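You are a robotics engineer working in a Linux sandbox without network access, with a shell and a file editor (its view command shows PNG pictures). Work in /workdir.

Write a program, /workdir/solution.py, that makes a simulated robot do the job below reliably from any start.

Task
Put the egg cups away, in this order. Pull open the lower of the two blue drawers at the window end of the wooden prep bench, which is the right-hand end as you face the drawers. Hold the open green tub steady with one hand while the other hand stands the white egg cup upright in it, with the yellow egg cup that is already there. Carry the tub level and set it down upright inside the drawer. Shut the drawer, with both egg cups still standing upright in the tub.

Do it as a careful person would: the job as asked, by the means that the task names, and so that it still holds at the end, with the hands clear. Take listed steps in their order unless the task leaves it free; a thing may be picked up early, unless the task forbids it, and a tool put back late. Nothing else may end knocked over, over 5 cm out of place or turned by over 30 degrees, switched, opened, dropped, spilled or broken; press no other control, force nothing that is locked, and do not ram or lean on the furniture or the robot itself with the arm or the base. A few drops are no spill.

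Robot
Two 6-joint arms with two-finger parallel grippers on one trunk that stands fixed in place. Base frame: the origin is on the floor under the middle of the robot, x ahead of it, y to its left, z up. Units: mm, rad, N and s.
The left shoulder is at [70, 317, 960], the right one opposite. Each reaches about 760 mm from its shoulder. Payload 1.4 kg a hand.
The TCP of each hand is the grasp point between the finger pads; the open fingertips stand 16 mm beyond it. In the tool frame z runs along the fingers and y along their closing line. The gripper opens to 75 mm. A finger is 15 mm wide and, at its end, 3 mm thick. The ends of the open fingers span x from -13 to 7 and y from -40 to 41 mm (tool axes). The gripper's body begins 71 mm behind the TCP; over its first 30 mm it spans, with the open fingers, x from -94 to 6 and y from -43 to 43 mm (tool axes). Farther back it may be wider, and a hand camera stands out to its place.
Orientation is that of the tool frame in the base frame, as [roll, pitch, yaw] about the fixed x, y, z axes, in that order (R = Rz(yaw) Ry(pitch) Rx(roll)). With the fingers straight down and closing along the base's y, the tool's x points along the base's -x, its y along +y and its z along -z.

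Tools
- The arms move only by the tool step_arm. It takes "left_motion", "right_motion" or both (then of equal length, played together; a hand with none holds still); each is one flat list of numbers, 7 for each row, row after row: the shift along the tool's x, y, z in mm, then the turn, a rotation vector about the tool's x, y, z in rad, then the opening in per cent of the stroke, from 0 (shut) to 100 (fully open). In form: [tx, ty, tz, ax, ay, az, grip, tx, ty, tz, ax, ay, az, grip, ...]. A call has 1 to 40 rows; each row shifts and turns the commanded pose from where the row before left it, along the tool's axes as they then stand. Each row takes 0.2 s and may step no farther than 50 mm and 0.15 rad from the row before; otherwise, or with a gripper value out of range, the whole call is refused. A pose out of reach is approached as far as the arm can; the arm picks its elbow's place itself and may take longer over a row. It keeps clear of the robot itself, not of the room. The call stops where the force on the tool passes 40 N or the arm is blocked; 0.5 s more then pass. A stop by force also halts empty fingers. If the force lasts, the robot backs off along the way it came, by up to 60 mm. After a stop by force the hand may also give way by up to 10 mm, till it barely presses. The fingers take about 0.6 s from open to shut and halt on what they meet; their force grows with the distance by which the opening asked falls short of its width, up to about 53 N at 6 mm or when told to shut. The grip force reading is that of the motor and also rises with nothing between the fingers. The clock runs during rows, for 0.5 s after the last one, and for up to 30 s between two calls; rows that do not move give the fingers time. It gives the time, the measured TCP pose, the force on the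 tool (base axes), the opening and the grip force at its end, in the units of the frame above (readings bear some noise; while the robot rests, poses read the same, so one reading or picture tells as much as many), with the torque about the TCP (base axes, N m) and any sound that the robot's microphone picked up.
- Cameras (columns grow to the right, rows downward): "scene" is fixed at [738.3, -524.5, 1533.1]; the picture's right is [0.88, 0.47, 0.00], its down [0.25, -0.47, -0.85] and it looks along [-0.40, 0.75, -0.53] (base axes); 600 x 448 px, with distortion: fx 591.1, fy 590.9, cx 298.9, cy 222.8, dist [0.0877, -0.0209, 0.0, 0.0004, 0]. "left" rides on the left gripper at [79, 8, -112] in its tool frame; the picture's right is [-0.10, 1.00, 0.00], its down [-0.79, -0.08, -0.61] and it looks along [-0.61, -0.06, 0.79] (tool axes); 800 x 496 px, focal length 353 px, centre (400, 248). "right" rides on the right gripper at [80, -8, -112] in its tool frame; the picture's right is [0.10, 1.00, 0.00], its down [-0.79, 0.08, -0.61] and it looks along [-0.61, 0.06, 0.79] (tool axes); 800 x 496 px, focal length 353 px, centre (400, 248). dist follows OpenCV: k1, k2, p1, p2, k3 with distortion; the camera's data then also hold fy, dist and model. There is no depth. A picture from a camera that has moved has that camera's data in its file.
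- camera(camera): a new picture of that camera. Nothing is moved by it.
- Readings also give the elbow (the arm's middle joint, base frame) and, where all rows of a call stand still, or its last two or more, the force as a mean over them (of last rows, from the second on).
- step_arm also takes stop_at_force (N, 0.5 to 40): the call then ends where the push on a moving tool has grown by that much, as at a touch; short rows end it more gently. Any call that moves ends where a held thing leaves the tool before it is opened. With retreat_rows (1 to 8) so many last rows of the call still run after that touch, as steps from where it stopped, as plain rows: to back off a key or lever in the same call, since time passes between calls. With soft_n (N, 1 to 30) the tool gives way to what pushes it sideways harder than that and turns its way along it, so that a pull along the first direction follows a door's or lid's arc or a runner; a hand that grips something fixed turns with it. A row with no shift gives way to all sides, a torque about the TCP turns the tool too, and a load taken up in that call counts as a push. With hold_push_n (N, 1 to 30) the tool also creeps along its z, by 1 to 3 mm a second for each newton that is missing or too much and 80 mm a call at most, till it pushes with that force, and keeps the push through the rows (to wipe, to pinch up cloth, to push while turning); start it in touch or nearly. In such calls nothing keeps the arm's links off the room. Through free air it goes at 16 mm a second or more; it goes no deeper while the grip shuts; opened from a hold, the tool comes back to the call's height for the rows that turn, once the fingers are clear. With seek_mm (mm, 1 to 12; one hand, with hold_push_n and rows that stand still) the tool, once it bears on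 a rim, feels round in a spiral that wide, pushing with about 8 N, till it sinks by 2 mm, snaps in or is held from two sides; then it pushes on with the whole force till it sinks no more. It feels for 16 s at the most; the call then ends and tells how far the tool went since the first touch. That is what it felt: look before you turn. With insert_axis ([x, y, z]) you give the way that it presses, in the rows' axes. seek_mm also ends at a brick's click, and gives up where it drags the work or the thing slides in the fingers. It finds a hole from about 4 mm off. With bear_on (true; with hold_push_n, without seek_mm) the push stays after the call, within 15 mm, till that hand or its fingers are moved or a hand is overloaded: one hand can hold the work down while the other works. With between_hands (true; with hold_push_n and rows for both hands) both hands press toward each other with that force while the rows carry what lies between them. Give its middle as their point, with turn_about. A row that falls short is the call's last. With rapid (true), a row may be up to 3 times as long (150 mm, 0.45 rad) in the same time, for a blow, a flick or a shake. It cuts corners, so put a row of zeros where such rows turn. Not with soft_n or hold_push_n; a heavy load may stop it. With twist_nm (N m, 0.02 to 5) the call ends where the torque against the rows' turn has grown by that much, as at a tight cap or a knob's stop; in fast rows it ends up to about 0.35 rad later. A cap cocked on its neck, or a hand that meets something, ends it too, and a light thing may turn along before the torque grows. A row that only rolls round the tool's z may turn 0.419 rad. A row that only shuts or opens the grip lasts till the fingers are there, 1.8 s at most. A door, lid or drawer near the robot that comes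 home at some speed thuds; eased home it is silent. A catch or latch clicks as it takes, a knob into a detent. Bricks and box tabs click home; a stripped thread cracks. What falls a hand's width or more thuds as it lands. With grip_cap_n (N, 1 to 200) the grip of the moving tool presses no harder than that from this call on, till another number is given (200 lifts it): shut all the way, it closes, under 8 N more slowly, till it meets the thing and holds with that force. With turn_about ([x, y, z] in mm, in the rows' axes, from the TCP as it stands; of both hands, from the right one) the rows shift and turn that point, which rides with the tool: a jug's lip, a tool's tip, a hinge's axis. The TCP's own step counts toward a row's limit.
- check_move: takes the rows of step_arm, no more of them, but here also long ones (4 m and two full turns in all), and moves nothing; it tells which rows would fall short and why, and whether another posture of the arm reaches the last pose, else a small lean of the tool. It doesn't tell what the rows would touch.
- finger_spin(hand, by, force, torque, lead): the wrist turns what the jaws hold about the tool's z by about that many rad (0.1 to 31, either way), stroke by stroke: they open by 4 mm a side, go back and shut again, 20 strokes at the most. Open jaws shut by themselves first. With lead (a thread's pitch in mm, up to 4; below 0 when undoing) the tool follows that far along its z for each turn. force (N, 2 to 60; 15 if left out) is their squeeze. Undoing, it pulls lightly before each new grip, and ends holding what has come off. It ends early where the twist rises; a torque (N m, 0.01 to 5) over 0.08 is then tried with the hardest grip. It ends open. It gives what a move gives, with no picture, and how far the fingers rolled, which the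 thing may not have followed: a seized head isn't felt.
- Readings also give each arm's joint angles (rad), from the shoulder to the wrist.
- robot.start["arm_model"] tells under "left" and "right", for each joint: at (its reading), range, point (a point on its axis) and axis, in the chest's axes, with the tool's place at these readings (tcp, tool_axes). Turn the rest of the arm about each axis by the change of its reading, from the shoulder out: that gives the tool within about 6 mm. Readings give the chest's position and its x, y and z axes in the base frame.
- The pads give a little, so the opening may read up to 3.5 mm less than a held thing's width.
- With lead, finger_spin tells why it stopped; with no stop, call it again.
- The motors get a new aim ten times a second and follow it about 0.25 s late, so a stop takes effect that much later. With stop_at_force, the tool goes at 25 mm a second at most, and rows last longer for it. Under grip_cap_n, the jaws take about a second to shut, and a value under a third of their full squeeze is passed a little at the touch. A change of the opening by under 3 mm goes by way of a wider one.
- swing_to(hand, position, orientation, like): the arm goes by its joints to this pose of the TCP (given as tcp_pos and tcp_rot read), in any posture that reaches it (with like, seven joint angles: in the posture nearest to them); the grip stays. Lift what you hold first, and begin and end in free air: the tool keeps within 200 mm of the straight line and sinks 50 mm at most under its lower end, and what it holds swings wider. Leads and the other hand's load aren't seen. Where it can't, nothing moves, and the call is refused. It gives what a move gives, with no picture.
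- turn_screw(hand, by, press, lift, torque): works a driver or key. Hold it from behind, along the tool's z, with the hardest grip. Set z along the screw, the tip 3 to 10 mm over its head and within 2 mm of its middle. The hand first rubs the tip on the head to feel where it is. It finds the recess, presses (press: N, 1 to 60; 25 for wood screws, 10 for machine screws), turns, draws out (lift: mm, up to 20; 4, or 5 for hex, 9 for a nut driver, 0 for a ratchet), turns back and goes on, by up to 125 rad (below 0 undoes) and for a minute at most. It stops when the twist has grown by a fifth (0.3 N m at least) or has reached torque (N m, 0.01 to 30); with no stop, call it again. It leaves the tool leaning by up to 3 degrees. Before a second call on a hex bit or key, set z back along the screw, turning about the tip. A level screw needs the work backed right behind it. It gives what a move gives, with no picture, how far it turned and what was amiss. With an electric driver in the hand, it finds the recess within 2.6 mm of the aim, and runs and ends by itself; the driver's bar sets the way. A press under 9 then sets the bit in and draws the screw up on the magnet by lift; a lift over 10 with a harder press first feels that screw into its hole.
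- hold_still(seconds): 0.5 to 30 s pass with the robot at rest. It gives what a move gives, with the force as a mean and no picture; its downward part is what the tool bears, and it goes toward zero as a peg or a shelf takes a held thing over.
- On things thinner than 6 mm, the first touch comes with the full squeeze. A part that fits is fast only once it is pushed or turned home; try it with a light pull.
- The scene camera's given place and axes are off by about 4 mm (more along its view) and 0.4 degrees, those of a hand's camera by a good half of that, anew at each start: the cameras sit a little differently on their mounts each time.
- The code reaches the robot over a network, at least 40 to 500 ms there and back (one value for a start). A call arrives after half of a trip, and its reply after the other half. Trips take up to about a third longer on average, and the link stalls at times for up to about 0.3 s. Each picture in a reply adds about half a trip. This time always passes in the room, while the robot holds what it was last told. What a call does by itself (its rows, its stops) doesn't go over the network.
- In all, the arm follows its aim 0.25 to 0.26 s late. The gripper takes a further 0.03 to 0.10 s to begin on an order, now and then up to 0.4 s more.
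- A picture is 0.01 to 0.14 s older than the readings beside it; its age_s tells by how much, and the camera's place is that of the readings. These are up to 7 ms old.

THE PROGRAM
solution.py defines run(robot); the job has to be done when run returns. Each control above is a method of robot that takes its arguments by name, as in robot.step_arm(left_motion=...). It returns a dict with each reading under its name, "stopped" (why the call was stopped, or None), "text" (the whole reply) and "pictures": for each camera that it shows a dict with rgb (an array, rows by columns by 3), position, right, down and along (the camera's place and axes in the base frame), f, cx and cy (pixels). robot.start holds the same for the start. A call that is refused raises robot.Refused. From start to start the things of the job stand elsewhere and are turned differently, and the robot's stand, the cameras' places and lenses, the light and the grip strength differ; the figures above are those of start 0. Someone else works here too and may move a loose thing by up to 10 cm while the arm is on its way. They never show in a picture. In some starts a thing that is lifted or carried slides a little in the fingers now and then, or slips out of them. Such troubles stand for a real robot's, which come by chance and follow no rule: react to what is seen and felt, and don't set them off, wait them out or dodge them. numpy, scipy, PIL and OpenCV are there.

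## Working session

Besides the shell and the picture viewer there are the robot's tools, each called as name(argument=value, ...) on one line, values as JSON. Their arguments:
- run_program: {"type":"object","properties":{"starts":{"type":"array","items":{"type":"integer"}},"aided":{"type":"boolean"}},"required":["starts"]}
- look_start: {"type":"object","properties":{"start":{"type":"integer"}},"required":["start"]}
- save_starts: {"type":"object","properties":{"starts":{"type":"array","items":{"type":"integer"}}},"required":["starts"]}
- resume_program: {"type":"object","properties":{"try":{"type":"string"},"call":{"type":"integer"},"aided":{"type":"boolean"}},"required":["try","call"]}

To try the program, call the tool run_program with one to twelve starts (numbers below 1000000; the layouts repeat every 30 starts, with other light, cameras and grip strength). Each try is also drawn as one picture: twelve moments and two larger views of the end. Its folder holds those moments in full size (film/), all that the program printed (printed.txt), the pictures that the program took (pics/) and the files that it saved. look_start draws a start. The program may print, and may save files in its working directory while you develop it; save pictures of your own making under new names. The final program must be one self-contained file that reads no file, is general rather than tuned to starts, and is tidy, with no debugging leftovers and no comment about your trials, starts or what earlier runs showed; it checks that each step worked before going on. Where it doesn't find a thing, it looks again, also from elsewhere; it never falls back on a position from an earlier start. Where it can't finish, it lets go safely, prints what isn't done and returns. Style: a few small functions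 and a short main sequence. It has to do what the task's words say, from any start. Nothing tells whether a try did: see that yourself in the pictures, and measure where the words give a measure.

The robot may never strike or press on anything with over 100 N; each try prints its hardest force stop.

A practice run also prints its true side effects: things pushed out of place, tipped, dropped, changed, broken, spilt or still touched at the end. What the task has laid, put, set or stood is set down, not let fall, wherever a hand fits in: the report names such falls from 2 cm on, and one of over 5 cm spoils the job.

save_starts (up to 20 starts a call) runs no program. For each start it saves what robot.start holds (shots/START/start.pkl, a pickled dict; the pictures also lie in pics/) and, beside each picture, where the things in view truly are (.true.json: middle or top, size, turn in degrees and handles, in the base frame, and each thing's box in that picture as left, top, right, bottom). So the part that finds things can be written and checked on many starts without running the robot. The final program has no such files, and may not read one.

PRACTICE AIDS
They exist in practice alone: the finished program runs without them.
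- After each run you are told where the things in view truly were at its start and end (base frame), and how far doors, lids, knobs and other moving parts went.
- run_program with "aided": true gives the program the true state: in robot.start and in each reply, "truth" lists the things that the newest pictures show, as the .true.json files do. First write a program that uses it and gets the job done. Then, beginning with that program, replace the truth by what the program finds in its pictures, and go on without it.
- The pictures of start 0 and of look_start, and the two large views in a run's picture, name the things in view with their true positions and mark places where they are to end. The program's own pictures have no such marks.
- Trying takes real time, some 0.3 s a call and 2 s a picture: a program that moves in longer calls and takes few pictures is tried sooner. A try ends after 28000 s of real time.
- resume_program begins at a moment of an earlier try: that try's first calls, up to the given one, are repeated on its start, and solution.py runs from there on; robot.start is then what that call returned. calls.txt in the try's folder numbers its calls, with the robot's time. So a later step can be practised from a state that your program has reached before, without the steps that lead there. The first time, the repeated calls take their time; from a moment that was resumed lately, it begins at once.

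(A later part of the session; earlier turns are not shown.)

View /workdir/dev/m.png

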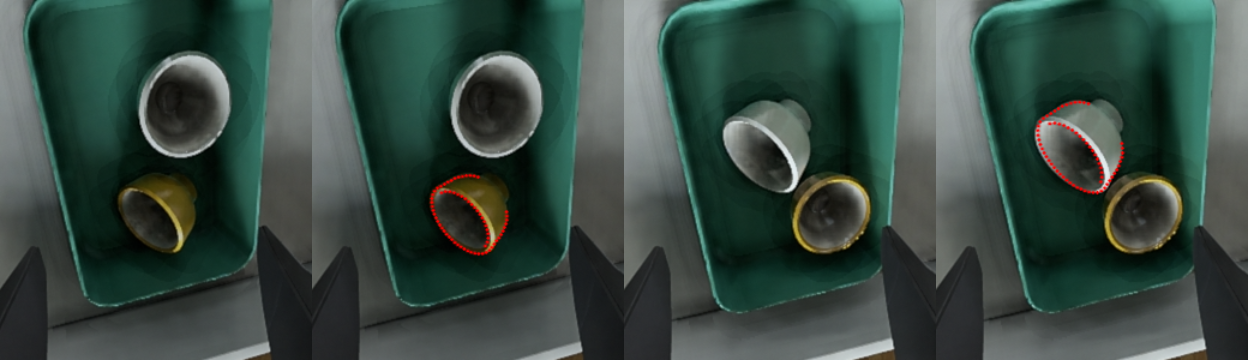

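```bash
cd /workdir && wc -l src/*.py && cat src/a_core.py
```

```text
  220 src/a_core.py
  212 src/b_vision.py
  439 src/c_steps.py
  871 total
"""Put the egg cups away: open the drawer, fill the tub, stow the tub, shut the drawer.

Units are mm and degrees, poses are 4 x 4 matrices. The bench's frame lies on the floor under the
handle of the shut drawer, the tub's and a cup's under their middles; x points away from the robot.
"""
import itertools

import cv2
import numpy as np
from numpy.linalg import inv, norm
from scipy.spatial import ConvexHull
from scipy.spatial.transform import Rotation

BENCH_TOP, SLAB_UNDERSIDE, SLAB_FRONT, BENCH_END = 880, 841, 6, -299
FACE_X, LEG_Y, LEG_WIDTH, DRAWER_PITCH = 40, -275, 57, 434
LOWER_BAR, UPPER_BAR, BAR_HALF, BAR_RADIUS, POST_Y = 638, 772, 84, 6, 64
PANEL_BACK, PANEL_BOTTOM, PANEL_TOP, PANEL_HALF = 58, 571, 703, 215
BOX_FRONT, BOX_SIDE, BOX_FLOOR, BOX_TOP = 70, 194, 598, 680
TUB_HALF, TUB_CORNER, TUB_HEIGHT, TUB_FLOOR = np.array([58.0, 83.0]), 18, 55, 4
CUP_RADIUS, CUP_MOUTH, CUP_FOOT, CUP_HEIGHT = 26.3, 22.5, 11.8, 37
CUP_BOWL = (13, 8.5), (18.5, 12), (22, 16), (24.3, 22), (CUP_RADIUS, 36)
FINGER = [[x, y, 18] for x in (-8, 8) for y in (-2, 5)] + [[x, y, -62] for x in (-40, 9) for y in (-2, 26)]
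PALM = list(itertools.product((-60, 12), (-50, 50), (-60, -100)))
CAMERA = [79, 0, -112]
PLINTH = np.array([[-100, -430, 790], [150, 430, 852]])
SIDE = {"left": 1, "right": -1}
STROKE = 75.0


class Trouble(Exception):
    """A step of the job has not worked."""


def check(condition, trouble):
    if not condition:
        raise Trouble(trouble)


def retry(step, *args, freeing=()):
    """Take a step. Where it does not work, free the hands and take it anew, a few times."""
    for _ in range(4):
        try:
            return step(*args)
        except Trouble as trouble:
            print("Trying again:", trouble)
            for arm in freeing:
                free(arm)
    return step(*args)


# ---------------------------------------------------------------- poses

def shift(x=0.0, y=0.0, z=0.0):
    pose = np.eye(4)
    pose[:3, 3] = x, y, z
    return pose


def spin(vector):
    pose = np.eye(4)
    pose[:3, :3] = Rotation.from_rotvec(vector, degrees=True).as_matrix()
    return pose


def spin_between(start, end):
    """The rotation vector from one pose to another, in the axes of the first."""
    return Rotation.from_matrix(start[:3, :3].T @ end[:3, :3]).as_rotvec(degrees=True)


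def apply(pose, points):
    return np.asarray(points, float) @ pose[:3, :3].T + pose[:3, 3]


def distance(start, end):
    return norm((end - start)[:3, 3])


def upright(point, heading):
    return shift(*point) @ spin([0, 0, heading])


def heading_of(pose):
    return np.degrees(np.arctan2(pose[1, 0], pose[0, 0]))


def lean_of(pose):
    return np.degrees(np.arccos(np.clip(pose[2, 2], -1, 1)))


def tool(point, heading, pitch, roll=0.0):
    """A hand at the point, whose fingers point along the heading and slope down by the pitch."""
    return upright(point, heading) @ spin([0, pitch + 90, 0]) @ spin([0, 0, roll])


def blend(start, end, part):
    pose = start @ spin(part * spin_between(start, end))
    pose[:3, 3] += part * (end - start)[:3, 3]
    return pose


# ---------------------------------------------------------------- arms

def shoulder(hand):
    return np.array([60.0, 300.0 * SIDE[hand], 960.0])


def bearing(hand, point):
    x, y = (np.asarray(point) - shoulder(hand))[:2]
    return np.degrees(np.arctan2(y, x))


def slack(hand, pose):
    """About how many mm the arm has to spare at the pose: in reach, in its joints, to the plinth."""
    wrist = apply(pose, [-44, 0, -166.3])
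    plane = spin([0, 0, bearing(hand, wrist)])[:3, :3]
    across, _, along = (plane.T @ pose[:3, :3]).T
    slope = np.arctan2(along[0], along[2]) % (2 * np.pi)
    knuckle = wrist - 74 * plane @ [np.sin(slope), 0, np.cos(slope)]
    out, _, up = plane.T @ (knuckle - shoulder(hand)) - [20, 0, 0]
    span = np.hypot(out, up)
    bend = np.arccos(np.clip((span ** 2 - 264 ** 2 - 252 ** 2) / (2 * 264 * 252), -1, 1))
    lift = np.arctan2(out, up) - np.arctan2(252 * np.sin(bend), 264 + 252 * np.cos(bend))
    roll = np.arccos(np.clip(across @ [np.cos(slope), 0, -np.sin(slope)], -1, 1))
    spare = min(2.0 - lift, 2.75 - bend, 1.5 - abs(slope - lift - bend - 0.24),
                1.3 - abs(np.arcsin(np.clip(along[1], -1, 1))), 2.0 - roll)
    hull = np.vstack([apply(pose, [CAMERA] + [[-44, 0, -z] for z in (90, 130, 166)]), (wrist + knuckle) / 2, knuckle])
    gaps = norm(hull - np.clip(hull, *PLINTH), axis=1) - [36, 68, 68, 68, 64, 54]
    return min(516 - span, 200 * spare, gaps.min())


class Arm:
    """One arm. Its poses are the readings, corrected by what its camera has shown of known things."""

    def __init__(self, robot, hand):
        self.robot, self.hand, self.side = robot, hand, SIDE[hand]
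        self.home = tool([290, 320 * self.side, 1040], 7 - 8 * self.side, 70)
        self.errors, self.opening = (np.eye(4), np.eye(4)), STROKE
        self.load, self.rest = None, None  # a held thing's pose in the hand, and where it can be set down
        self.take(robot.start)
        self.command = self.reading

    def take(self, reply):
        self.reading = shift(*reply[self.hand + "_tcp_pos"])
        self.reading[:3, :3] = Rotation.from_euler("xyz", reply[self.hand + "_tcp_rot"]).as_matrix()
        self.width = reply[self.hand + "_gripper_width"]

    @property
    def pose(self):
        return self.errors[0] @ self.reading @ self.errors[1]

    def as_read(self, pose):
        return inv(self.errors[0]) @ pose @ inv(self.errors[1])

    def calibrate(self, seen, true):
        """Correct the arm's poses, given a thing's pose as its camera saw it and as it truly is."""
        pose = true @ inv(seen) @ self.pose
        self.errors = shift(*(pose - self.reading)[:3, 3]), spin(spin_between(self.reading, pose))

    def spare(self, *poses):
        return min(slack(self.hand, self.as_read(pose)) for pose in poses)

    def choose(self, options, poses_for=lambda pose: [pose], spare=18):
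        """The first option whose poses are well in reach, or else the one that comes nearest to it."""
        return max(options, key=lambda option: min(spare, self.spare(*poses_for(option))))

    def look(self):
        return View(self.robot.camera(camera=self.hand)["pictures"][self.hand], self)

    def drive(self, knots, speed, rest=1, **options):
        """Lead the command through the knots, starting and ending gently. Tells what ended the move."""
        knots = [self.command, *knots]
        lengths = [max(distance(a, b), 4.5 * norm(spin_between(a, b)), 1e-6) for a, b in zip(knots, knots[1:])]
        marks = np.cumsum([0] + lengths)
        count = int(np.ceil(marks[-1] / (0.2 * speed)))
        steps = np.array([1 / 3, 2 / 3] + [1] * (count - 1) + [2 / 3, 1 / 3] if count > 1 else [1])
        places = np.interp(np.cumsum(steps) / steps.sum() * marks[-1], marks, range(len(knots)))
        path = [blend(knots[int(p)], knots[min(int(p) + 1, len(lengths))], p % 1) for p in places] + [knots[-1]] * rest
        for first in range(0, len(path), 40):
            rows = []
            for pose in path[first:first + 40]:
                rows += [*(inv(self.command) @ pose)[:3, 3], *np.radians(spin_between(self.command, pose)),
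                         100 * self.opening / STROKE]
                self.command = pose
            reply = self.robot.step_arm(**{self.hand + "_motion": [float(x) for x in rows]}, **options)
            self.take(reply)
            if reply["stopped"] or "short" in reply["text"]:
                self.command = self.reading
                return "blocked" if reply["stopped"] else "short"
        return "done"

    def move(self, *goals, speed=150, **options):
        """Move through the goals, leading by as much as the soft joints give at the start."""
        sag, droop = shift(*(self.command - self.reading)[:3, 3]), spin(spin_between(self.reading, self.command))
        return self.drive([sag @ self.as_read(goal) @ droop for goal in goals], speed, **options)

    def go(self, *goals, speed=150, within=4.0):
        """Move freely through the goals, then make up for what is missed of the last. Tells whether it is there."""
        miss = np.inf
        for _ in range(4):
            if self.move(*goals, speed=speed) == "blocked":
                return False
            goals, before = goals[-1:], miss
            miss = max(distance(goals[0], self.pose), 2 * norm(spin_between(self.pose, goals[0])))
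            if miss < within or miss > max(10, 0.85 * before):
                break
        return distance(goals[0], self.pose) < 2 * within + 2

    def press(self, *goals, speed, until=None):
        """Move through the goals against a resistance, then take the strain off where the hand has got to."""
        sag = shift(*(self.command - self.reading)[:3, 3])
        self.move(*goals, speed=speed)
        if until is not None:
            self.move(until, speed=25, stop_at_force=14)
        self.drive([sag @ self.reading], speed)

    def grip(self, opening, force=200):
        """Set the jaws' opening; 0 squeezes with the force. Tells the width at which they halt."""
        self.opening = opening
        self.drive([self.command], 100, rest=3, grip_cap_n=force)
        return self.width
```

```bash
cd /workdir && cat src/b_vision.py
```

```text
# ---------------------------------------------------------------- seeing
# A model gives, for an eye in the thing's frame, points on the thing's edges. Each comes with a second
# point further along the edge and with the change of colour from the edge's left to its right.

BLUER, GREENER, WARMER = np.array([-2.0, 0, 2]), np.array([-3.0, 3, 0]), np.array([6.5, 0, -4])
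MORE_RED, MORE_BLUE = np.array([4.0, 0, 0]), np.array([0, 0, 4.0])


def edge(start, end, change, count):
    points, way = np.linspace(start, end, count), np.subtract(end, start)
    return np.stack([points, points + way / norm(way), [change] * count], 1)


def loop(half, corner, height):
    """Points round a level rectangle with round corners."""
    angles = np.linspace(0, 2 * np.pi, 48, endpoint=False) + np.pi / 48
    rays = np.stack([np.cos(angles), np.sin(angles)], 1)
    return np.insert(np.sign(rays) * (half - corner) + corner * rays, 2, height, axis=1)


def outline(points, eye, change, count):
    """The outline of a convex thing as the eye sees it, at even steps, with the outside on its right."""
    rays = (points - eye) / norm(points - eye, axis=1)[:, None]
    axis = rays.mean(0)
    right = np.cross(axis, [0, 0, 1])
    flat = rays @ np.transpose([right, np.cross(right, axis)]) / (rays @ axis)[:, None]
    order = ConvexHull(flat).vertices
    order = [*order, order[0]]
    marks = np.cumsum([0, *norm(np.diff(rays[order], axis=0), axis=1)])
    places = (np.arange(count)[:, None] + [0, 0.2]) * marks[-1] / count
    line = np.stack([np.interp(places, marks, column) for column in points[order].T], -1)
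    return np.concatenate([line, np.tile(change, (count, 1, 1))], 1)


def near_side(edges, eye):
    """The edges of a level loop that are turned to the eye."""
    return edges[np.sum(np.cross(edges[:, 1] - edges[:, 0], [0, 0, 1]) * (eye - edges[:, 0]), 1) > 0]


def bar_model(eye, y=0, z=LOWER_BAR, count=24):
    middle, half = np.array([0, y, z]), np.array([0, BAR_HALF, 0])
    side = np.cross(half, eye - middle)
    side *= BAR_RADIUS / norm(side)
    edges = []
    for way in (1, -1):
        edges.append(edge(middle + way * (side - half), middle + way * (side + half), BLUER, count))
        edges.append(edge(middle + way * (half + side / 2), middle + way * (half - side / 2), BLUER, count // 8))
    return np.vstack(edges)


def bench_model(eye):
    slab = SLAB_FRONT if eye[2] > SLAB_UNDERSIDE else FACE_X
    inner = FACE_X + (LEG_WIDTH if eye[1] > LEG_Y + LEG_WIDTH else 0)
    return np.vstack([
        edge([slab, 700, SLAB_UNDERSIDE], [slab, LEG_Y + 40, SLAB_UNDERSIDE], BLUER, 50),
        edge([FACE_X, -PANEL_HALF, PANEL_BOTTOM], [FACE_X, 700, PANEL_BOTTOM], BLUER, 50),
        edge([FACE_X, LEG_Y, 800], [FACE_X, LEG_Y, 150], BLUER, 36),
        edge([inner, LEG_Y + LEG_WIDTH, 150], [inner, LEG_Y + LEG_WIDTH, 480], BLUER, 12),
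        *(bar_model(eye, y, z, 8 if y else 24) for y in (0, DRAWER_PITCH) for z in (LOWER_BAR, UPPER_BAR))])


def panel_model(eye):
    lines = [(FACE_X, PANEL_TOP, MORE_BLUE), (PANEL_BACK, PANEL_TOP, WARMER), (FACE_X, PANEL_BOTTOM, BLUER)]
    return np.vstack([edge([x, -PANEL_HALF, z], [x, PANEL_HALF, z], change, 80)
                      for x, z, change in lines if z == PANEL_TOP or eye[0] < x])


def tub_model(eye):
    shell = np.vstack([loop(TUB_HALF + 2, TUB_CORNER + 2, TUB_HEIGHT), loop(TUB_HALF - 3, 15, 2)])
    mouth = near_side(outline(loop(TUB_HALF, TUB_CORNER, TUB_HEIGHT), eye, MORE_RED, 70), eye)
    return np.vstack([outline(shell, eye, -GREENER, 110), mouth[mouth[:, 0, 2] < eye[2] - 3]])


def cup_model(eye, outside=WARMER, rim=MORE_BLUE):
    bowl = outline(np.vstack([loop(radius, radius, z) for radius, z in CUP_BOWL]), eye, outside, 60)
    foot = outline(np.vstack([loop(CUP_FOOT, CUP_FOOT, z) for z in (0, 9)]), eye, outside, 24)
    mouth = outline(loop(CUP_MOUTH, CUP_MOUTH, CUP_HEIGHT - 0.5), eye, 0.6 * rim, 40)
    steep = eye[2] > 0.7 * norm(eye[:2])
    return np.vstack([bowl[bowl[:, 0, 2] > 12], foot[foot[:, 0, 2] < (-1 if steep else 4)], near_side(mouth, eye)])


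def cup_in_tub_model(eye):
    rim = outline(loop(CUP_RADIUS, CUP_RADIUS, CUP_HEIGHT - 1), eye, -MORE_RED, 44)
    return np.vstack([rim, near_side(outline(loop(CUP_MOUTH, CUP_MOUTH, CUP_HEIGHT - 0.5), eye, 0.6 * MORE_RED, 50), eye)])


def fallen_cup_model(eye):
    """A cup that lies in the tub, on its bowl and the edge of its foot, with its mouth towards x."""
    lying = shift(-14) @ spin([0, 60, 0]) @ shift(-CUP_FOOT)
    edges = cup_model(apply(inv(lying), eye), -MORE_RED, MORE_RED)
    return np.concatenate([apply(lying, edges[:, :2]), edges[:, 2:]], 1)


class View:
    """A picture without distortion and without the gripper, and the geometry of its camera."""

    def __init__(self, picture, arm=None):
        lens = np.array([[picture["f"], 0, picture["cx"]], [0, picture.get("fy", picture["f"]), picture["cy"]], [0, 0, 1.0]])
        correction = arm.pose @ inv(arm.reading) if arm else np.eye(4)
        self.focus, self.eye = picture["f"], apply(correction, picture["position"])
        self.matrix = lens @ [picture["right"], picture["down"], picture["along"]] @ correction[:3, :3].T
        rgb = cv2.undistort(picture["rgb"].astype(np.float32), lens, np.float64(picture.get("dist", [0] * 5)))
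        self.log = np.log(cv2.GaussianBlur(rgb, (0, 0), 0.6) + 15)
        for way in (1, -1) if arm else ():
            finger = [[x, way * (arm.width / 2 + y), z] for x, y, z in FINGER]
            for part in finger, PALM:
                outline = cv2.convexHull(np.int32(self.project(apply(arm.pose, part))))
                cv2.fillConvexPoly(self.log, outline, [np.nan] * 3)

    def project(self, points):
        rays = (points - self.eye) @ self.matrix.T
        return rays[..., :2] / np.maximum(rays[..., 2:], 1)

    def across(self, poses, edges):
        """The pixels of the edges' points at the poses, and the directions to the edges' right, as complex numbers."""
        cameras = np.float32(self.matrix @ (shift(*-self.eye) @ poses)[:, :3])
        points = np.float32(np.insert(edges[:, :2], 3, 1, axis=2)).transpose(1, 2, 0)
        here, ahead = ((rays[:, 0] + 1j * rays[:, 1]) / np.maximum(rays[:, 2], 1) for rays in cameras @ points[:, None])
        return here, 1j * (ahead - here) / (abs(ahead - here) + 1e-9)

    def colours(self, pixels):
        """The logarithms of red, green and blue at the pixels; nan where hidden."""
        return cv2.remap(self.log, np.float32(pixels.real), np.float32(pixels.imag), cv2.INTER_LINEAR, borderValue=[np.nan] * 3)

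    def contrast(self, pixels, step, edges):
        """How much the colour changes across the pixels as it should at the edges."""
        return np.einsum("knc,nc->kn", self.colours(pixels + step) - self.colours(pixels - step), np.float32(edges[:, 2]))


def varied(guess, pivot, changes):
    """The guess changed by x, y, z, a turn about itself, and two tilts about the pivot."""
    changes = np.atleast_2d(changes)
    turns = Rotation.from_rotvec(changes[:, 3:4] * [0, 0, 1], degrees=True)
    tilts = Rotation.from_rotvec(changes[:, [4, 5, 5]] * [1, 1, 0], degrees=True)
    poses = np.tile(guess, (len(changes), 1, 1))
    poses[:, :3, :3] = (tilts * turns).as_matrix() @ guess[:3, :3]
    poses[:, :3, 3] = pivot + tilts.apply(guess[:3, 3] + changes[:, :3] - pivot)
    return poses


def fit(view, model, guess, spread, grain, pivot=None):
    """Search round the guess, from the grain in mm down to pixels, then snap the model to the edges.

    Gives the pose as seen, that pose without tilt and change of height, and the share of edges that match."""
    random, spread, best = np.random.default_rng(0), np.array(spread, float), np.zeros((1, 6))

    def posed(changes):
        return varied(guess, view.eye if pivot is None else pivot, changes * spread)

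    def drawn(change, edges):
        """The edges' pixels and normals, and how far each of the six changes moves them across."""
        pixels, normals = view.across(posed(change + 0.02 * np.eye(7, 6, -1)), edges)
        return pixels[0], normals[0], ((pixels[1:] - pixels[0]) * normals[0].conj()).real / 0.02

    for stage, blur in enumerate([1, 0.7, 0.5, 0.4, 0.3, 0.22, 0.16, 0.1]):
        eye = apply(inv(posed(best[0])[0]), view.eye)
        edges = model(eye)
        scale = view.focus / norm(edges[:, 0].mean(0) - eye)
        width = float(max(grain * blur * scale, 1.2))
        pixels, _, slopes = drawn(best[0], edges)
        slopes = slopes[:, ~np.isnan(view.colours(pixels[None])[0, :, 0])] / (0.4 * width)
        scatter = inv(slopes @ slopes.T / max(slopes.shape[1], 1) + 1.5 * np.eye(6)) if stage else np.eye(6)
        steps = random.multivariate_normal(np.zeros(6), scatter, 900 if stage else 6000)
        trials = np.vstack([best, random.choice(best, len(steps)) + steps])
        pixels, normals = view.across(posed(trials), edges)
        scores = np.nan_to_num(np.tanh(view.contrast(pixels, width * normals, edges))).mean(1)
        best = trials[np.argsort(0.004 * np.sum(trials ** 2, 1) - scores)[:30]]

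    change = best[0]
    for reach in np.array([4, 2, 1, 1]) * np.clip(width / 3, 0.7, 2.5) + 0.5:
        edges, steps = model(apply(inv(posed(change)[0]), view.eye)), np.linspace(-reach, reach, 21)
        pixels, normals, slopes = drawn(change, edges)
        profiles = view.contrast(pixels + steps[:, None] * normals, max(1, 0.6 * scale) * normals, edges)
        shown, profiles = ~np.isnan(profiles).any(0), np.nan_to_num(profiles)
        weights = np.clip(profiles - 0.7 * profiles.max(0), 0, None) + 1e-9
        misses, sure = steps @ weights / weights.sum(0), shown & (profiles.max(0) > 0.25)
        for _ in range(3):
            trust = sure / (1 + (3 * misses / reach) ** 2)
            step = inv(slopes * trust @ slopes.T + 2 * np.eye(6)) @ (slopes * trust @ misses - 2 * change)
            change, misses = change + step, misses - step @ slopes
    matches = np.sum(sure & (abs(misses) < max(1.5, 1.2 * scale))) / max(shown.sum(), 0.35 * len(edges))
    return (*posed(change * [[1] * 6, [1, 1, 0, 1, 0, 0]]), matches)


def hollowness(view, mouths):
    """How much each point looks like the middle of a white cup's mouth: grey, and darker than all round it."""
    ring = Rotation.from_rotvec(np.outer(range(0, 360, 30), [0, 0, 1]), degrees=True).apply([1, 0, 0])
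    inside, rim, around = (view.colours(view.project(mouths[:, None] + radius * ring) @ [1, 1j]) for radius in (11, 27, 40))
    grey = np.nan_to_num(np.interp(np.ptp(inside, axis=2).max(1), (0.3, 0.9), (1, 0)))
    wood = np.mean((around @ BLUER < -0.3) | (around[..., 0] > 5.5), 1)
    depths = np.nan_to_num(np.minimum(rim, around)[..., 0] - inside[..., 0].mean(1, keepdims=True))
    return grey * wood * np.clip(np.sort(depths, 1)[:, 1:4].mean(1), 0, 0.8)


def cup_spots(view, bench):
    """The places on the bench where a white cup may stand, the likeliest first."""
    mouths = apply(bench, np.mgrid[15:330:3, BENCH_END:600:3, :1].reshape(3, -1).T + [0, 0, BENCH_TOP + CUP_HEIGHT])
    scores = hollowness(view, mouths)
    while scores.max() > 0.13:
        mouth = mouths[scores.argmax()]
        scores[norm(mouths - mouth, axis=1) < 2 * CUP_RADIUS] = 0
        yield shift(*mouth) @ shift(z=-CUP_HEIGHT)


def see_cup(view, guess, spread):
    """The white cup near the guess: as seen, as it stands on the bench, and how much it looks like one."""
    seen, level, matches = fit(view, cup_model, guess, [spread, spread, 5, 1, 1, 1], 3 + spread / 4)
    mouths = apply(seen, np.mgrid[-9:10:3, -9:10:3, :1].reshape(3, -1).T + [0, 0, CUP_HEIGHT])
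    print("spot", hollowness(view, mouths).max())
    return seen, level, matches + hollowness(view, mouths).max() if matches > 0.25 else 0
```

```bash
cd /workdir && cat src/c_steps.py
```

```text
# ---------------------------------------------------------------- handling

PULL, PULL_NEEDED, TUB_FLARE, TUB_DROOP, TUB_SLIP, CUP_PINCH = 395, 275, 4.5, 2.5, 16, 32
YELLOW_PLACE, WHITE_PLACE = shift(0, -25, TUB_FLOOR), shift(-4, 46, TUB_FLOOR)
HANDOVER, MEETING = upright([450, 40, 905], 5), upright([450, 0, 815], 40)


def vantage(arm, point, away, heading=None, pitches=range(58, 31, -3), roll=0):
    """A pose from which the hand's camera sees the point clear of the fingers, from about so far away."""
    heading = bearing(arm.hand, point) if heading is None else heading
    return arm.choose([tool(point, heading, pitch, roll) @ shift(0.34 * far - 79, -8 * arm.side, 112 - 0.94 * far)
                       for far in range(away, away + 260, 25) for pitch in pitches])


def clear_of(bench, pose, gap):
    """The pose, drawn back if need be to the gap's distance from the bench's front."""
    return shift(*min(0, -gap - (inv(bench) @ pose)[0, 3]) * bench[:3, 0]) @ pose


def take_up(arm, thing, force, widths):
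    """Shut the jaws on a thing that stands at the given pose."""
    load = inv(arm.pose) @ thing
    check(widths[0] < arm.grip(0, force) < widths[1], f"the {arm.hand} hand has missed its grip")
    arm.load, arm.rest = load, thing


def carry(arm, *poses, speed=90, within=6):
    """Take the held thing through the poses."""
    width = arm.width
    arm.go(*[pose @ inv(arm.load) for pose in poses], speed=speed, within=within)
    if arm.width < max(1, 0.65 * width):
        arm.load = None
        raise Trouble(f"what the {arm.hand} hand held has slipped out")


def touch_down(arm, step, count):
    """Lower the hand in steps till it no longer follows. Gives the command that takes the strain off again."""
    sag = shift(*(arm.command - arm.reading)[:3, 3])
    for _ in range(count):
        arm.drive([shift(*step) @ arm.command], 30)
        if (sag @ arm.reading - arm.command)[2, 3] > 7:
            break
    return sag @ arm.reading


def set_down(arm, place, margin):
    """Lower the held thing, from the margin on by touch. Let go and rise clear."""
    carry(arm, shift(z=50) @ place, shift(z=margin) @ place, speed=55, within=margin / 4)
    arm.drive([touch_down(arm, place[:3, :3] @ [-1.5, 0, -6], int(0.35 * margin))], 30)
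    print("down", (inv(place) @ arm.pose @ arm.load)[:3, 3])
    arm.grip(max(24, arm.width + 9))
    arm.load = None
    arm.move(shift(z=50) @ arm.pose @ shift(z=-10), speed=55)


def free(arm):
    """Set down what the hand holds, and bring the hand home."""
    if arm.load is not None and arm.width > 1:
        held = arm.pose @ arm.load
        carry(arm, *[shift(z=BENCH_TOP + 45 - pose[2, 3]) @ pose @ shift(-15) for pose in (held, arm.rest)])
        set_down(arm, arm.rest, 24)
    elif arm.opening == 0:
        arm.grip(30 if arm.width < 20 else STROKE)
    arm.load = None
    arm.go(shift(z=max(0, 1000 - arm.pose[2, 3])) @ arm.pose @ shift(z=-20), arm.home, within=15)


# ---------------------------------------------------------------- the drawer

def find_bench(arms):
    for turn in 0, 20, -20:
        for arm in arms:
            arm.go(shift(z=0 if turn else 110) @ arm.pose, shift(x=abs(turn)) @ arm.home @ spin([0, 0, turn]), within=15)
        fits = [fit(arm.look(), bench_model, upright([520, 80, 0], 15), [70, 220, 7, 22, 2.5, 2.5], 40) for arm in arms]
        (_, first, _), (_, second, _) = fits
        if min(matches for *_, matches in fits) > 0.6 and distance(first, second) < 110:
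            bench = blend(first, second, 0.5)
            for arm, (seen, *_) in zip(arms, fits):
                arm.calibrate(seen, bench)
            return bench
    raise Trouble("the bench's drawers were not found")


def with_rise(grip):
    return [shift(x=0.15 * rise, z=rise) @ grip for rise in (0, 50, 100)]


class Drawer:
    """The lower drawer at the bench's right-hand end, worked by the nearer arm."""

    def __init__(self, arms, bench):
        self.arm = min(arms, key=lambda arm: norm(bench[:3, 3] - shoulder(arm.hand)))
        self.bench, self.pulled, self.bar_limit, self.errors, self.lost = bench, 0, PULL, self.arm.errors, False

    def grip_at(self, point, pitches):
        grips = [self.bench @ tool(point, 0, pitch, 90 * self.arm.side) for pitch in pitches]
        return self.arm.choose(grips, with_rise, spare=32)

    def bar(self, pulled):
        return self.grip_at([-pulled, 0, LOWER_BAR], range(42, int(np.clip(43 + pulled / 3, 43, 95)), 2))

    def panel(self, pulled):
        return self.grip_at([(FACE_X + BOX_FRONT) / 2 - pulled, -45, BOX_TOP + 2], range(86, 97, 2))

    def route(self, grip):
        """The way down to a grip: from the front while the drawer is nearly shut, else from above."""
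        if self.pulled < 150:
            return self.bench @ tool([-170, 0, 900], 0, 65, 63 * self.arm.side), grip @ shift(z=-120)
        return shift(x=50, z=270) @ grip, with_rise(grip)[-1]

    def sight(self):
        """Correct the arm's poses by the look of the bench's front, and see how far the handle is out."""
        view = self.arm.look()
        seen, _, matches = fit(view, bench_model, self.bench, [14, 14, 8, 3, 3, 3], 14)
        check(matches > 0.45, "the bench's front is not where it should be")
        self.arm.calibrate(seen, self.bench)
        self.errors = self.arm.errors
        if self.lost:
            bar, _, matches = fit(view, bar_model, seen @ shift(-self.pulled), [30, 30, 0.5, 0.3, 0.1, 0.1], 6)
            check(matches > 0.5, "the drawer's handle was not found")
            self.pulled, self.lost = -(inv(seen) @ bar)[0, 3], False
            print("handle out", self.pulled)

    def measure(self):
        """See how far the drawer's front is out."""
        seen, _, matches = fit(self.arm.look(), panel_model, self.bench @ shift(-self.pulled), [25, 20, 5, 1, 1.5, 1.5], 12)
        check(matches > 0.45, "the drawer's front was not found")
        print("front", self.pulled, FACE_X - apply(inv(self.bench) @ seen, [FACE_X, 0, PANEL_TOP])[0])
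        self.pulled, self.lost = FACE_X - apply(inv(self.bench) @ seen, [FACE_X, 0, PANEL_TOP])[0], False

    def take_hold(self, hold):
        arm = self.arm
        arm.errors, arm.opening = self.errors, 38 if hold == self.bar else 62
        arm.move(*self.route(hold(self.pulled)))
        if self.pulled < 150:
            self.sight()
        else:
            self.measure()
        grip = hold(self.pulled)
        arm.go(grip @ shift(z=-45), speed=80)
        if self.pulled < 150:
            self.sight()
        self.lost = True
        check(arm.go(grip, speed=60) and 6 < arm.grip(0) < 36, "the hand missed the drawer")

    def slide(self, hold, goal, speed):
        """Take hold, slide the drawer towards the goal as far as the arm reaches, let go and draw back."""
        arm = self.arm
        try:
            self.take_hold(hold)
            start, path = arm.pose, [hold(pulled) for pulled in np.linspace(self.pulled, goal, 28)[1:]]
            path = itertools.takewhile(lambda pose: arm.spare(*with_rise(pose)) > 4, path)
            arm.press(*path, speed=speed, until=None if goal else hold(-35))
            self.pulled -= (arm.pose - start)[:3, 3] @ self.bench[:3, 0]
            print("pulled", self.pulled, arm.width)
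            check(arm.width > 6, "the drawer slipped from the fingers")
            self.lost = self.pulled < 150
        finally:
            arm.grip(37 if hold == self.bar else 56)
            high, near = self.route(arm.pose)
            arm.move(near)
            if self.pulled < 150:
                self.sight()
            arm.move(high)
        check(goal or self.pulled < 7, "the drawer is still ajar")

    def open(self):
        retry(self.slide, self.bar, PULL, 80)
        self.bar_limit = self.pulled
        retry(self.slide, self.panel, PULL, 60)
        self.arm.go(self.arm.home, within=15)
        check(self.pulled > PULL_NEEDED, "the drawer is not open far enough")

    def shut(self):
        retry(self.slide, self.panel, max(self.bar_limit - 75, 175), 55)
        retry(self.slide, self.bar, 0, 55)
        self.arm.go(self.arm.home, within=15)

    def place_for_tub(self, arm):
        """Where the tub goes: with room for the hand in front of it and behind it, and in the arm's reach."""
        backs = np.linspace((self.pulled - 196) / 2, max(self.pulled - 240, 48), 6)
        hold = wall_grip(arm, shift(), 38) if arm.load is None else inv(arm.load)
        return arm.choose([self.bench @ shift(-back, -25, BOX_FLOOR) for back in backs], lambda tub: [tub @ hold], spare=25)


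# ---------------------------------------------------------------- the tub

def wall_grip(arm, tub, pitch):
    """A pinch on the end wall at the arm's side, as deep as the pitch of the fingers allows."""
    wall = shift(0, (TUB_HALF[1] - 1) * arm.side, np.interp(pitch, (36, 44), (38, 28)))
    return tub @ wall @ spin([-TUB_FLARE * arm.side, 0, 0]) @ tool([0, 0, 0], 0, pitch)


def see_tub(view, guess, spread, grain):
    seen, level, matches = fit(view, tub_model, guess, spread, grain)
    check(matches > 0.6, "the tub is not where it should be")
    return seen, level


def find_tub(robot, arm, bench):
    guess, spread = bench @ shift(120, 0, BENCH_TOP), [80, 110, 3, 12, 0.5, 0.5]
    _, tub, matches = fit(View(robot.camera(camera="scene")["pictures"]["scene"]), tub_model, guess, spread, 14)
    if matches > 0.6:
        return tub
    arm.go(vantage(arm, guess[:3, 3], 420), within=15)
    view = arm.look()
    arm.go(arm.home, within=15)
    return see_tub(view, guess, spread, 14)[1]


def pinch_tub(arm, tub, stow, held=False):
    """Look at the tub from near by, and pinch the end wall on the arm's side."""
    arm.opening = 30
    arm.go(vantage(arm, apply(tub, [0, 55 * arm.side, 40]), 250, heading_of(tub)), within=10)
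    seen, level = see_tub(arm.look(), tub, [40, 40, 8, 8, 3, 3], 16)
    tub = tub if held else level
    arm.calibrate(seen, tub)
    pitch = arm.choose(range(50, 35, -2), lambda p: [wall_grip(arm, pose, p) for pose in (shift(z=35) @ tub, *stow)])
    grip = wall_grip(arm, tub, pitch)
    arm.go(shift(z=44) @ grip @ shift(z=-25))
    arm.calibrate(see_tub(arm.look(), tub, [7, 7, 6, 2.5, 2, 2], 9)[0], tub)
    arm.go(shift(z=8) @ grip @ shift(z=-25), grip, speed=50, within=3)
    take_up(arm, tub, 200, (1, 6))
    print("pitch", pitch, "width", arm.width)


def follow_tub(arm):
    """See how far the tub has slid down in the fingers, and allow for that. Infinite where it hangs askew."""
    held = arm.pose @ arm.load
    seen, _, matches = fit(arm.look(), tub_model, held, [9, 6, 16, 1.5, 1, 1], 14, arm.pose[:3, 3])
    slid = (held - seen)[2, 3] if matches > 0.65 else np.inf
    print("slid", slid)
    if 6 < slid < np.inf:
        arm.load = inv(arm.pose) @ shift(*(seen - held)[:3, 3]) @ held
    return slid


def level_tub(holder, other):
    """See with the other hand's camera how the tub has swung in the holder's fingers, and turn it level."""
    tub = holder.pose @ holder.load
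    other.go(vantage(other, apply(tub, [0, 30 * other.side, 25]), 260), within=10)
    view, guesses = other.look(), [tub @ shift(z=-15) @ spin([0, swing, 0]) for swing in (0, -20, 20)]
    fits = [fit(view, tub_model, guess, [22, 22, 14, 4, 4, 4], 18, tub[:3, 3]) for guess in guesses]
    seen, _, matches = max(fits, key=lambda found: found[2])
    check(matches > 0.6, "the tub is not seen in the hand")
    holder.load = spin([0, spin_between(tub, seen)[1], 0]) @ holder.load
    other.go(other.home, within=15)
    carry(holder, tub, speed=50)
    follow_tub(holder)


def hand_over(giver, taker, place, stow):
    """The taker pinches the tub's free end at the place, and the giver lets go."""
    if follow_tub(giver) > TUB_SLIP:
        level_tub(giver, taker)
    carry(giver, place)
    pinch_tub(taker, giver.pose @ giver.load @ spin([TUB_DROOP * giver.side, 0, 0]), [stow], held=True)
    giver.grip(30)
    giver.load, taker.rest = None, taker.choose([giver.rest, stow], lambda tub: [tub @ inv(taker.load)], spare=0)
    giver.move(shift(z=8) @ giver.pose @ shift(z=-30), shift(z=55) @ giver.pose @ shift(z=-70), speed=70)
    giver.go(giver.home, within=15)


def fetch_tub(robot, left, right, bench, stow):
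    """Bring the tub, firmly in the right hand, to where both hands reach it."""
    handover, meeting = clear_of(bench, HANDOVER, 120), clear_of(bench, MEETING, 120)
    tub = find_tub(robot, left, bench)
    arm = max((right, left), key=lambda arm: min(0, arm.spare(wall_grip(arm, tub, 36))))
    pinch_tub(arm, tub, [stow] if arm is right else [])
    lifted = shift(z=25) @ arm.rest
    carry(arm, lifted)
    check(follow_tub(arm) < 9, "the tub has slid in the fingers")
    if arm is left:
        carry(left, lifted @ shift(x=-150), handover)
        hand_over(left, right, handover, stow)
        lifted = handover
    carry(right, lifted @ shift(x=-60), shift(z=(handover - meeting)[2, 3]) @ meeting, meeting)
    if follow_tub(right) > TUB_SLIP:
        hand_over(right, left, handover, stow)
        hand_over(left, right, handover, stow)
        carry(right, meeting)


def look_into(arm, tub, away, **how):
    """Look into the tub and correct the arm's poses by it. Gives the view, and the tub as seen and as it stands."""
    arm.go(vantage(arm, apply(tub, [0, 0, 40]), away, **how), within=10)
    view = arm.look()
    return view, *see_tub(view, tub, [18, 18, 12, 4, 3, 3], 14)


def cups_in(view, tub, model, least, places=(YELLOW_PLACE, WHITE_PLACE), turns=(0,)):
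    """The cups of the model's kind that are seen near the places in the tub, the plainest first."""
    fits = [fit(view, model, tub @ place @ spin([0, 0, turn]), [17, 13, 1, 20, 0.01, 0.01], 7) for place in places for turn in turns]
    print("cups", [[(inv(tub) @ cup)[:3, 3], matches] for cup, _, matches in sorted(fits, key=lambda found: -found[2])[:2]])
    return [cup for cup, _, matches in sorted(fits, key=lambda found: -found[2]) if matches > least]


def apart(cup, others):
    return all(distance(cup, other) > 1.5 * CUP_RADIUS for other in others)


def raise_cup(arm, cup, heading):
    """Put a fingertip into the mouth of a fallen cup, and sweep its rim back till the cup stands."""
    start, end = (tool(apply(cup, [x, 0, 36]), heading, 68, 90 * arm.side) @ shift(z=-16) for x in (15, -34))
    arm.grip(2)
    arm.go(shift(z=40) @ start, speed=60)
    arm.go(start, speed=40, within=3)
    arm.go(end, speed=25, within=3)
    arm.move(shift(z=50) @ arm.pose, speed=50)


def check_cups(arm, tub):
    """See that two cups stand upright in the stowed tub. Raise one that has fallen over."""
    for away in 260, 290, 240, 270, 250:
        arm.opening = STROKE
        view, seen, tub = look_into(arm, tub, away, heading=heading_of(tub), pitches=(76, 72, 68), roll=90 * arm.side)
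        standing = cups_in(view, seen, cup_in_tub_model, 0.8)
        if len(standing) == 2 and apart(standing[0], standing[1:]):
            return
        fallen = [cup for cup in cups_in(view, seen, fallen_cup_model, 0.7, turns=range(0, 360, 45)) if apart(cup, standing)]
        if fallen:
            arm.calibrate(seen, tub)
            raise_cup(arm, tub @ inv(seen) @ fallen[0], heading_of(tub))
    raise Trouble("two upright egg cups are not seen in the tub")


def stow_tub(arm, drawer):
    if arm is drawer.arm:
        arm.errors = drawer.errors[0], arm.errors[1]
    stow = drawer.place_for_tub(arm)
    clear = clear_of(drawer.bench, stow, 95)
    carry(arm, clear @ shift(-15, 0, MEETING[2, 3] - BOX_FLOOR), clear @ shift(z=110), stow @ shift(z=50), within=15)
    follow_tub(arm)
    set_down(arm, stow, 30)
    arm.move(shift(z=50) @ clear @ inv(stow) @ arm.pose, speed=70)
    check_cups(arm, stow, heading=heading_of(stow), pitches=range(73, 31, -3))
    arm.go(shift(z=120) @ arm.pose, arm.home, within=15)


# ---------------------------------------------------------------- the white cup

def find_cup(arm, bench):
    """Look over the bench till the white cup is plain to see; else take what is most like it."""
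    cup, best = None, 0.6
    for place in (75, 250), (220, 190), (70, 90), (70, 420), (110, -100):
        arm.go(vantage(arm, apply(bench, [*place, BENCH_TOP + CUP_HEIGHT]), 350, pitches=range(58, 45, -3)), within=15)
        view = arm.look()
        for spot in itertools.islice(cup_spots(view, bench), 4):
            _, level, likeness = see_cup(view, spot, 12)
            if likeness > 0.9:
                return level
            if likeness > best:
                cup, best = level, likeness
    check(cup is not None, "the white egg cup was not found")
    return cup


def cup_grip(arm, cup):
    """A grip across the cup's bowl, flatter for a far cup."""
    point = apply(cup, [0, 0, CUP_PINCH])
    return arm.choose([tool(point, bearing(arm.hand, point), pitch) for pitch in range(50, 35, -1)], spare=10)


def sight_cup(arm, pose, cup, spread):
    """Look at the cup from the pose, and correct the arm's poses by it. Its x then points away from the arm."""
    arm.go(pose, within=8)
    seen, level, likeness = see_cup(arm.look(), cup, spread)
    check(likeness > 0.7, "the white egg cup is not where it was")
    arm.calibrate(seen, level)
    return upright(level[:3, 3], bearing(arm.hand, level[:3, 3]))


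def draw_nearer(arm, cup, by):
    """Lay the back of a finger across the mouth of a far cup, and slide the cup towards the arm."""
    rests = [tool([ahead, -2, CUP_HEIGHT + 7], -10, pitch, 90) for ahead, pitch in ((18, 16), (14, 15), (10, 14))]
    arm.grip(6)
    cup = sight_cup(arm, cup @ shift(-45, 0, 30) @ rests[0], cup, 12)
    rest = arm.choose(rests, lambda rest: [cup @ rest])
    print("spare", arm.spare(cup @ rest), 16)
    check(arm.spare(cup @ rest) > 2, "the white egg cup is out of reach")
    arm.move(cup @ shift(-6, 0, 22) @ rest, cup @ shift(z=14) @ rest, speed=50)
    touch_down(arm, [0, 0, -6], 8)
    arm.drive([shift(*-by * cup[:3, 0]) @ arm.command], 35)
    arm.move(shift(z=70) @ arm.pose, speed=50)


def fetch_cup(arm, bench):
    for _ in range(3):
        arm.opening = STROKE
        cup = find_cup(arm, bench)
        cup = sight_cup(arm, vantage(arm, apply(cup, [0, 0, CUP_HEIGHT]), 210, pitches=range(58, 45, -3)), cup, 14)
        if arm.spare(cup_grip(arm, cup)) > 9:
            break
        draw_nearer(arm, cup, min(95, (inv(bench) @ cup)[0, 3] - 45))
    cup = sight_cup(arm, shift(z=12) @ cup_grip(arm, cup) @ shift(z=-35), cup, 6)
    grip = cup_grip(arm, cup)
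    print("spare", arm.spare(grip), np.degrees(np.arcsin(-grip[2, 2])))
    arm.go(shift(z=12) @ grip @ shift(z=-35), grip, speed=50, within=2.5)
    take_up(arm, cup, 25, (42, 58))


def stand_cup(left, right, bench):
    """The left hand stands the white cup in the tub, which the right holds still."""
    tub, left.opening = right.pose @ right.load, STROKE
    left.go(vantage(left, apply(tub, [0, 30, 40]), 230), within=10)
    left.calibrate(see_tub(left.look(), tub, [22, 22, 14, 4, 3, 3], 18)[0], tub)
    errors = left.errors
    fetch_cup(left, bench)
    left.errors = errors
    place = tub @ WHITE_PLACE @ spin([0, 0, bearing("left", tub[:3, 3]) - heading_of(tub)])
    carry(left, left.pose @ left.load @ shift(-12, 0, 28), shift(z=95) @ place, shift(z=70) @ place, within=12)
    left.calibrate(see_tub(left.look(), tub, [12, 12, 10, 3, 2.5, 2.5], 12)[0], tub)
    set_down(left, place, 12)
    check_cups(left, tub)
    left.go(left.home, within=15)


# ---------------------------------------------------------------- the job

def run(robot):
    arms = left, right = Arm(robot, "left"), Arm(robot, "right")
    undone = ["opening the drawer", "standing the egg cup in the tub", "stowing the tub", "shutting the drawer"]
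    try:
        bench = find_bench(arms)
        drawer = Drawer(arms, bench)
        drawer.open()
        undone.pop(0)
        retry(fetch_tub, robot, left, right, bench, drawer.place_for_tub(right), freeing=(right, left))
        retry(stand_cup, left, right, bench, freeing=[left])
        undone.pop(0)
        stow_tub(right, drawer)
        undone.pop(0)
        drawer.shut()
    except (Trouble, robot.Refused) as trouble:
        print(f"Stopped: {trouble}. Not done: {', '.join(undone)}.")
        for arm in arms:
            free(arm)
```

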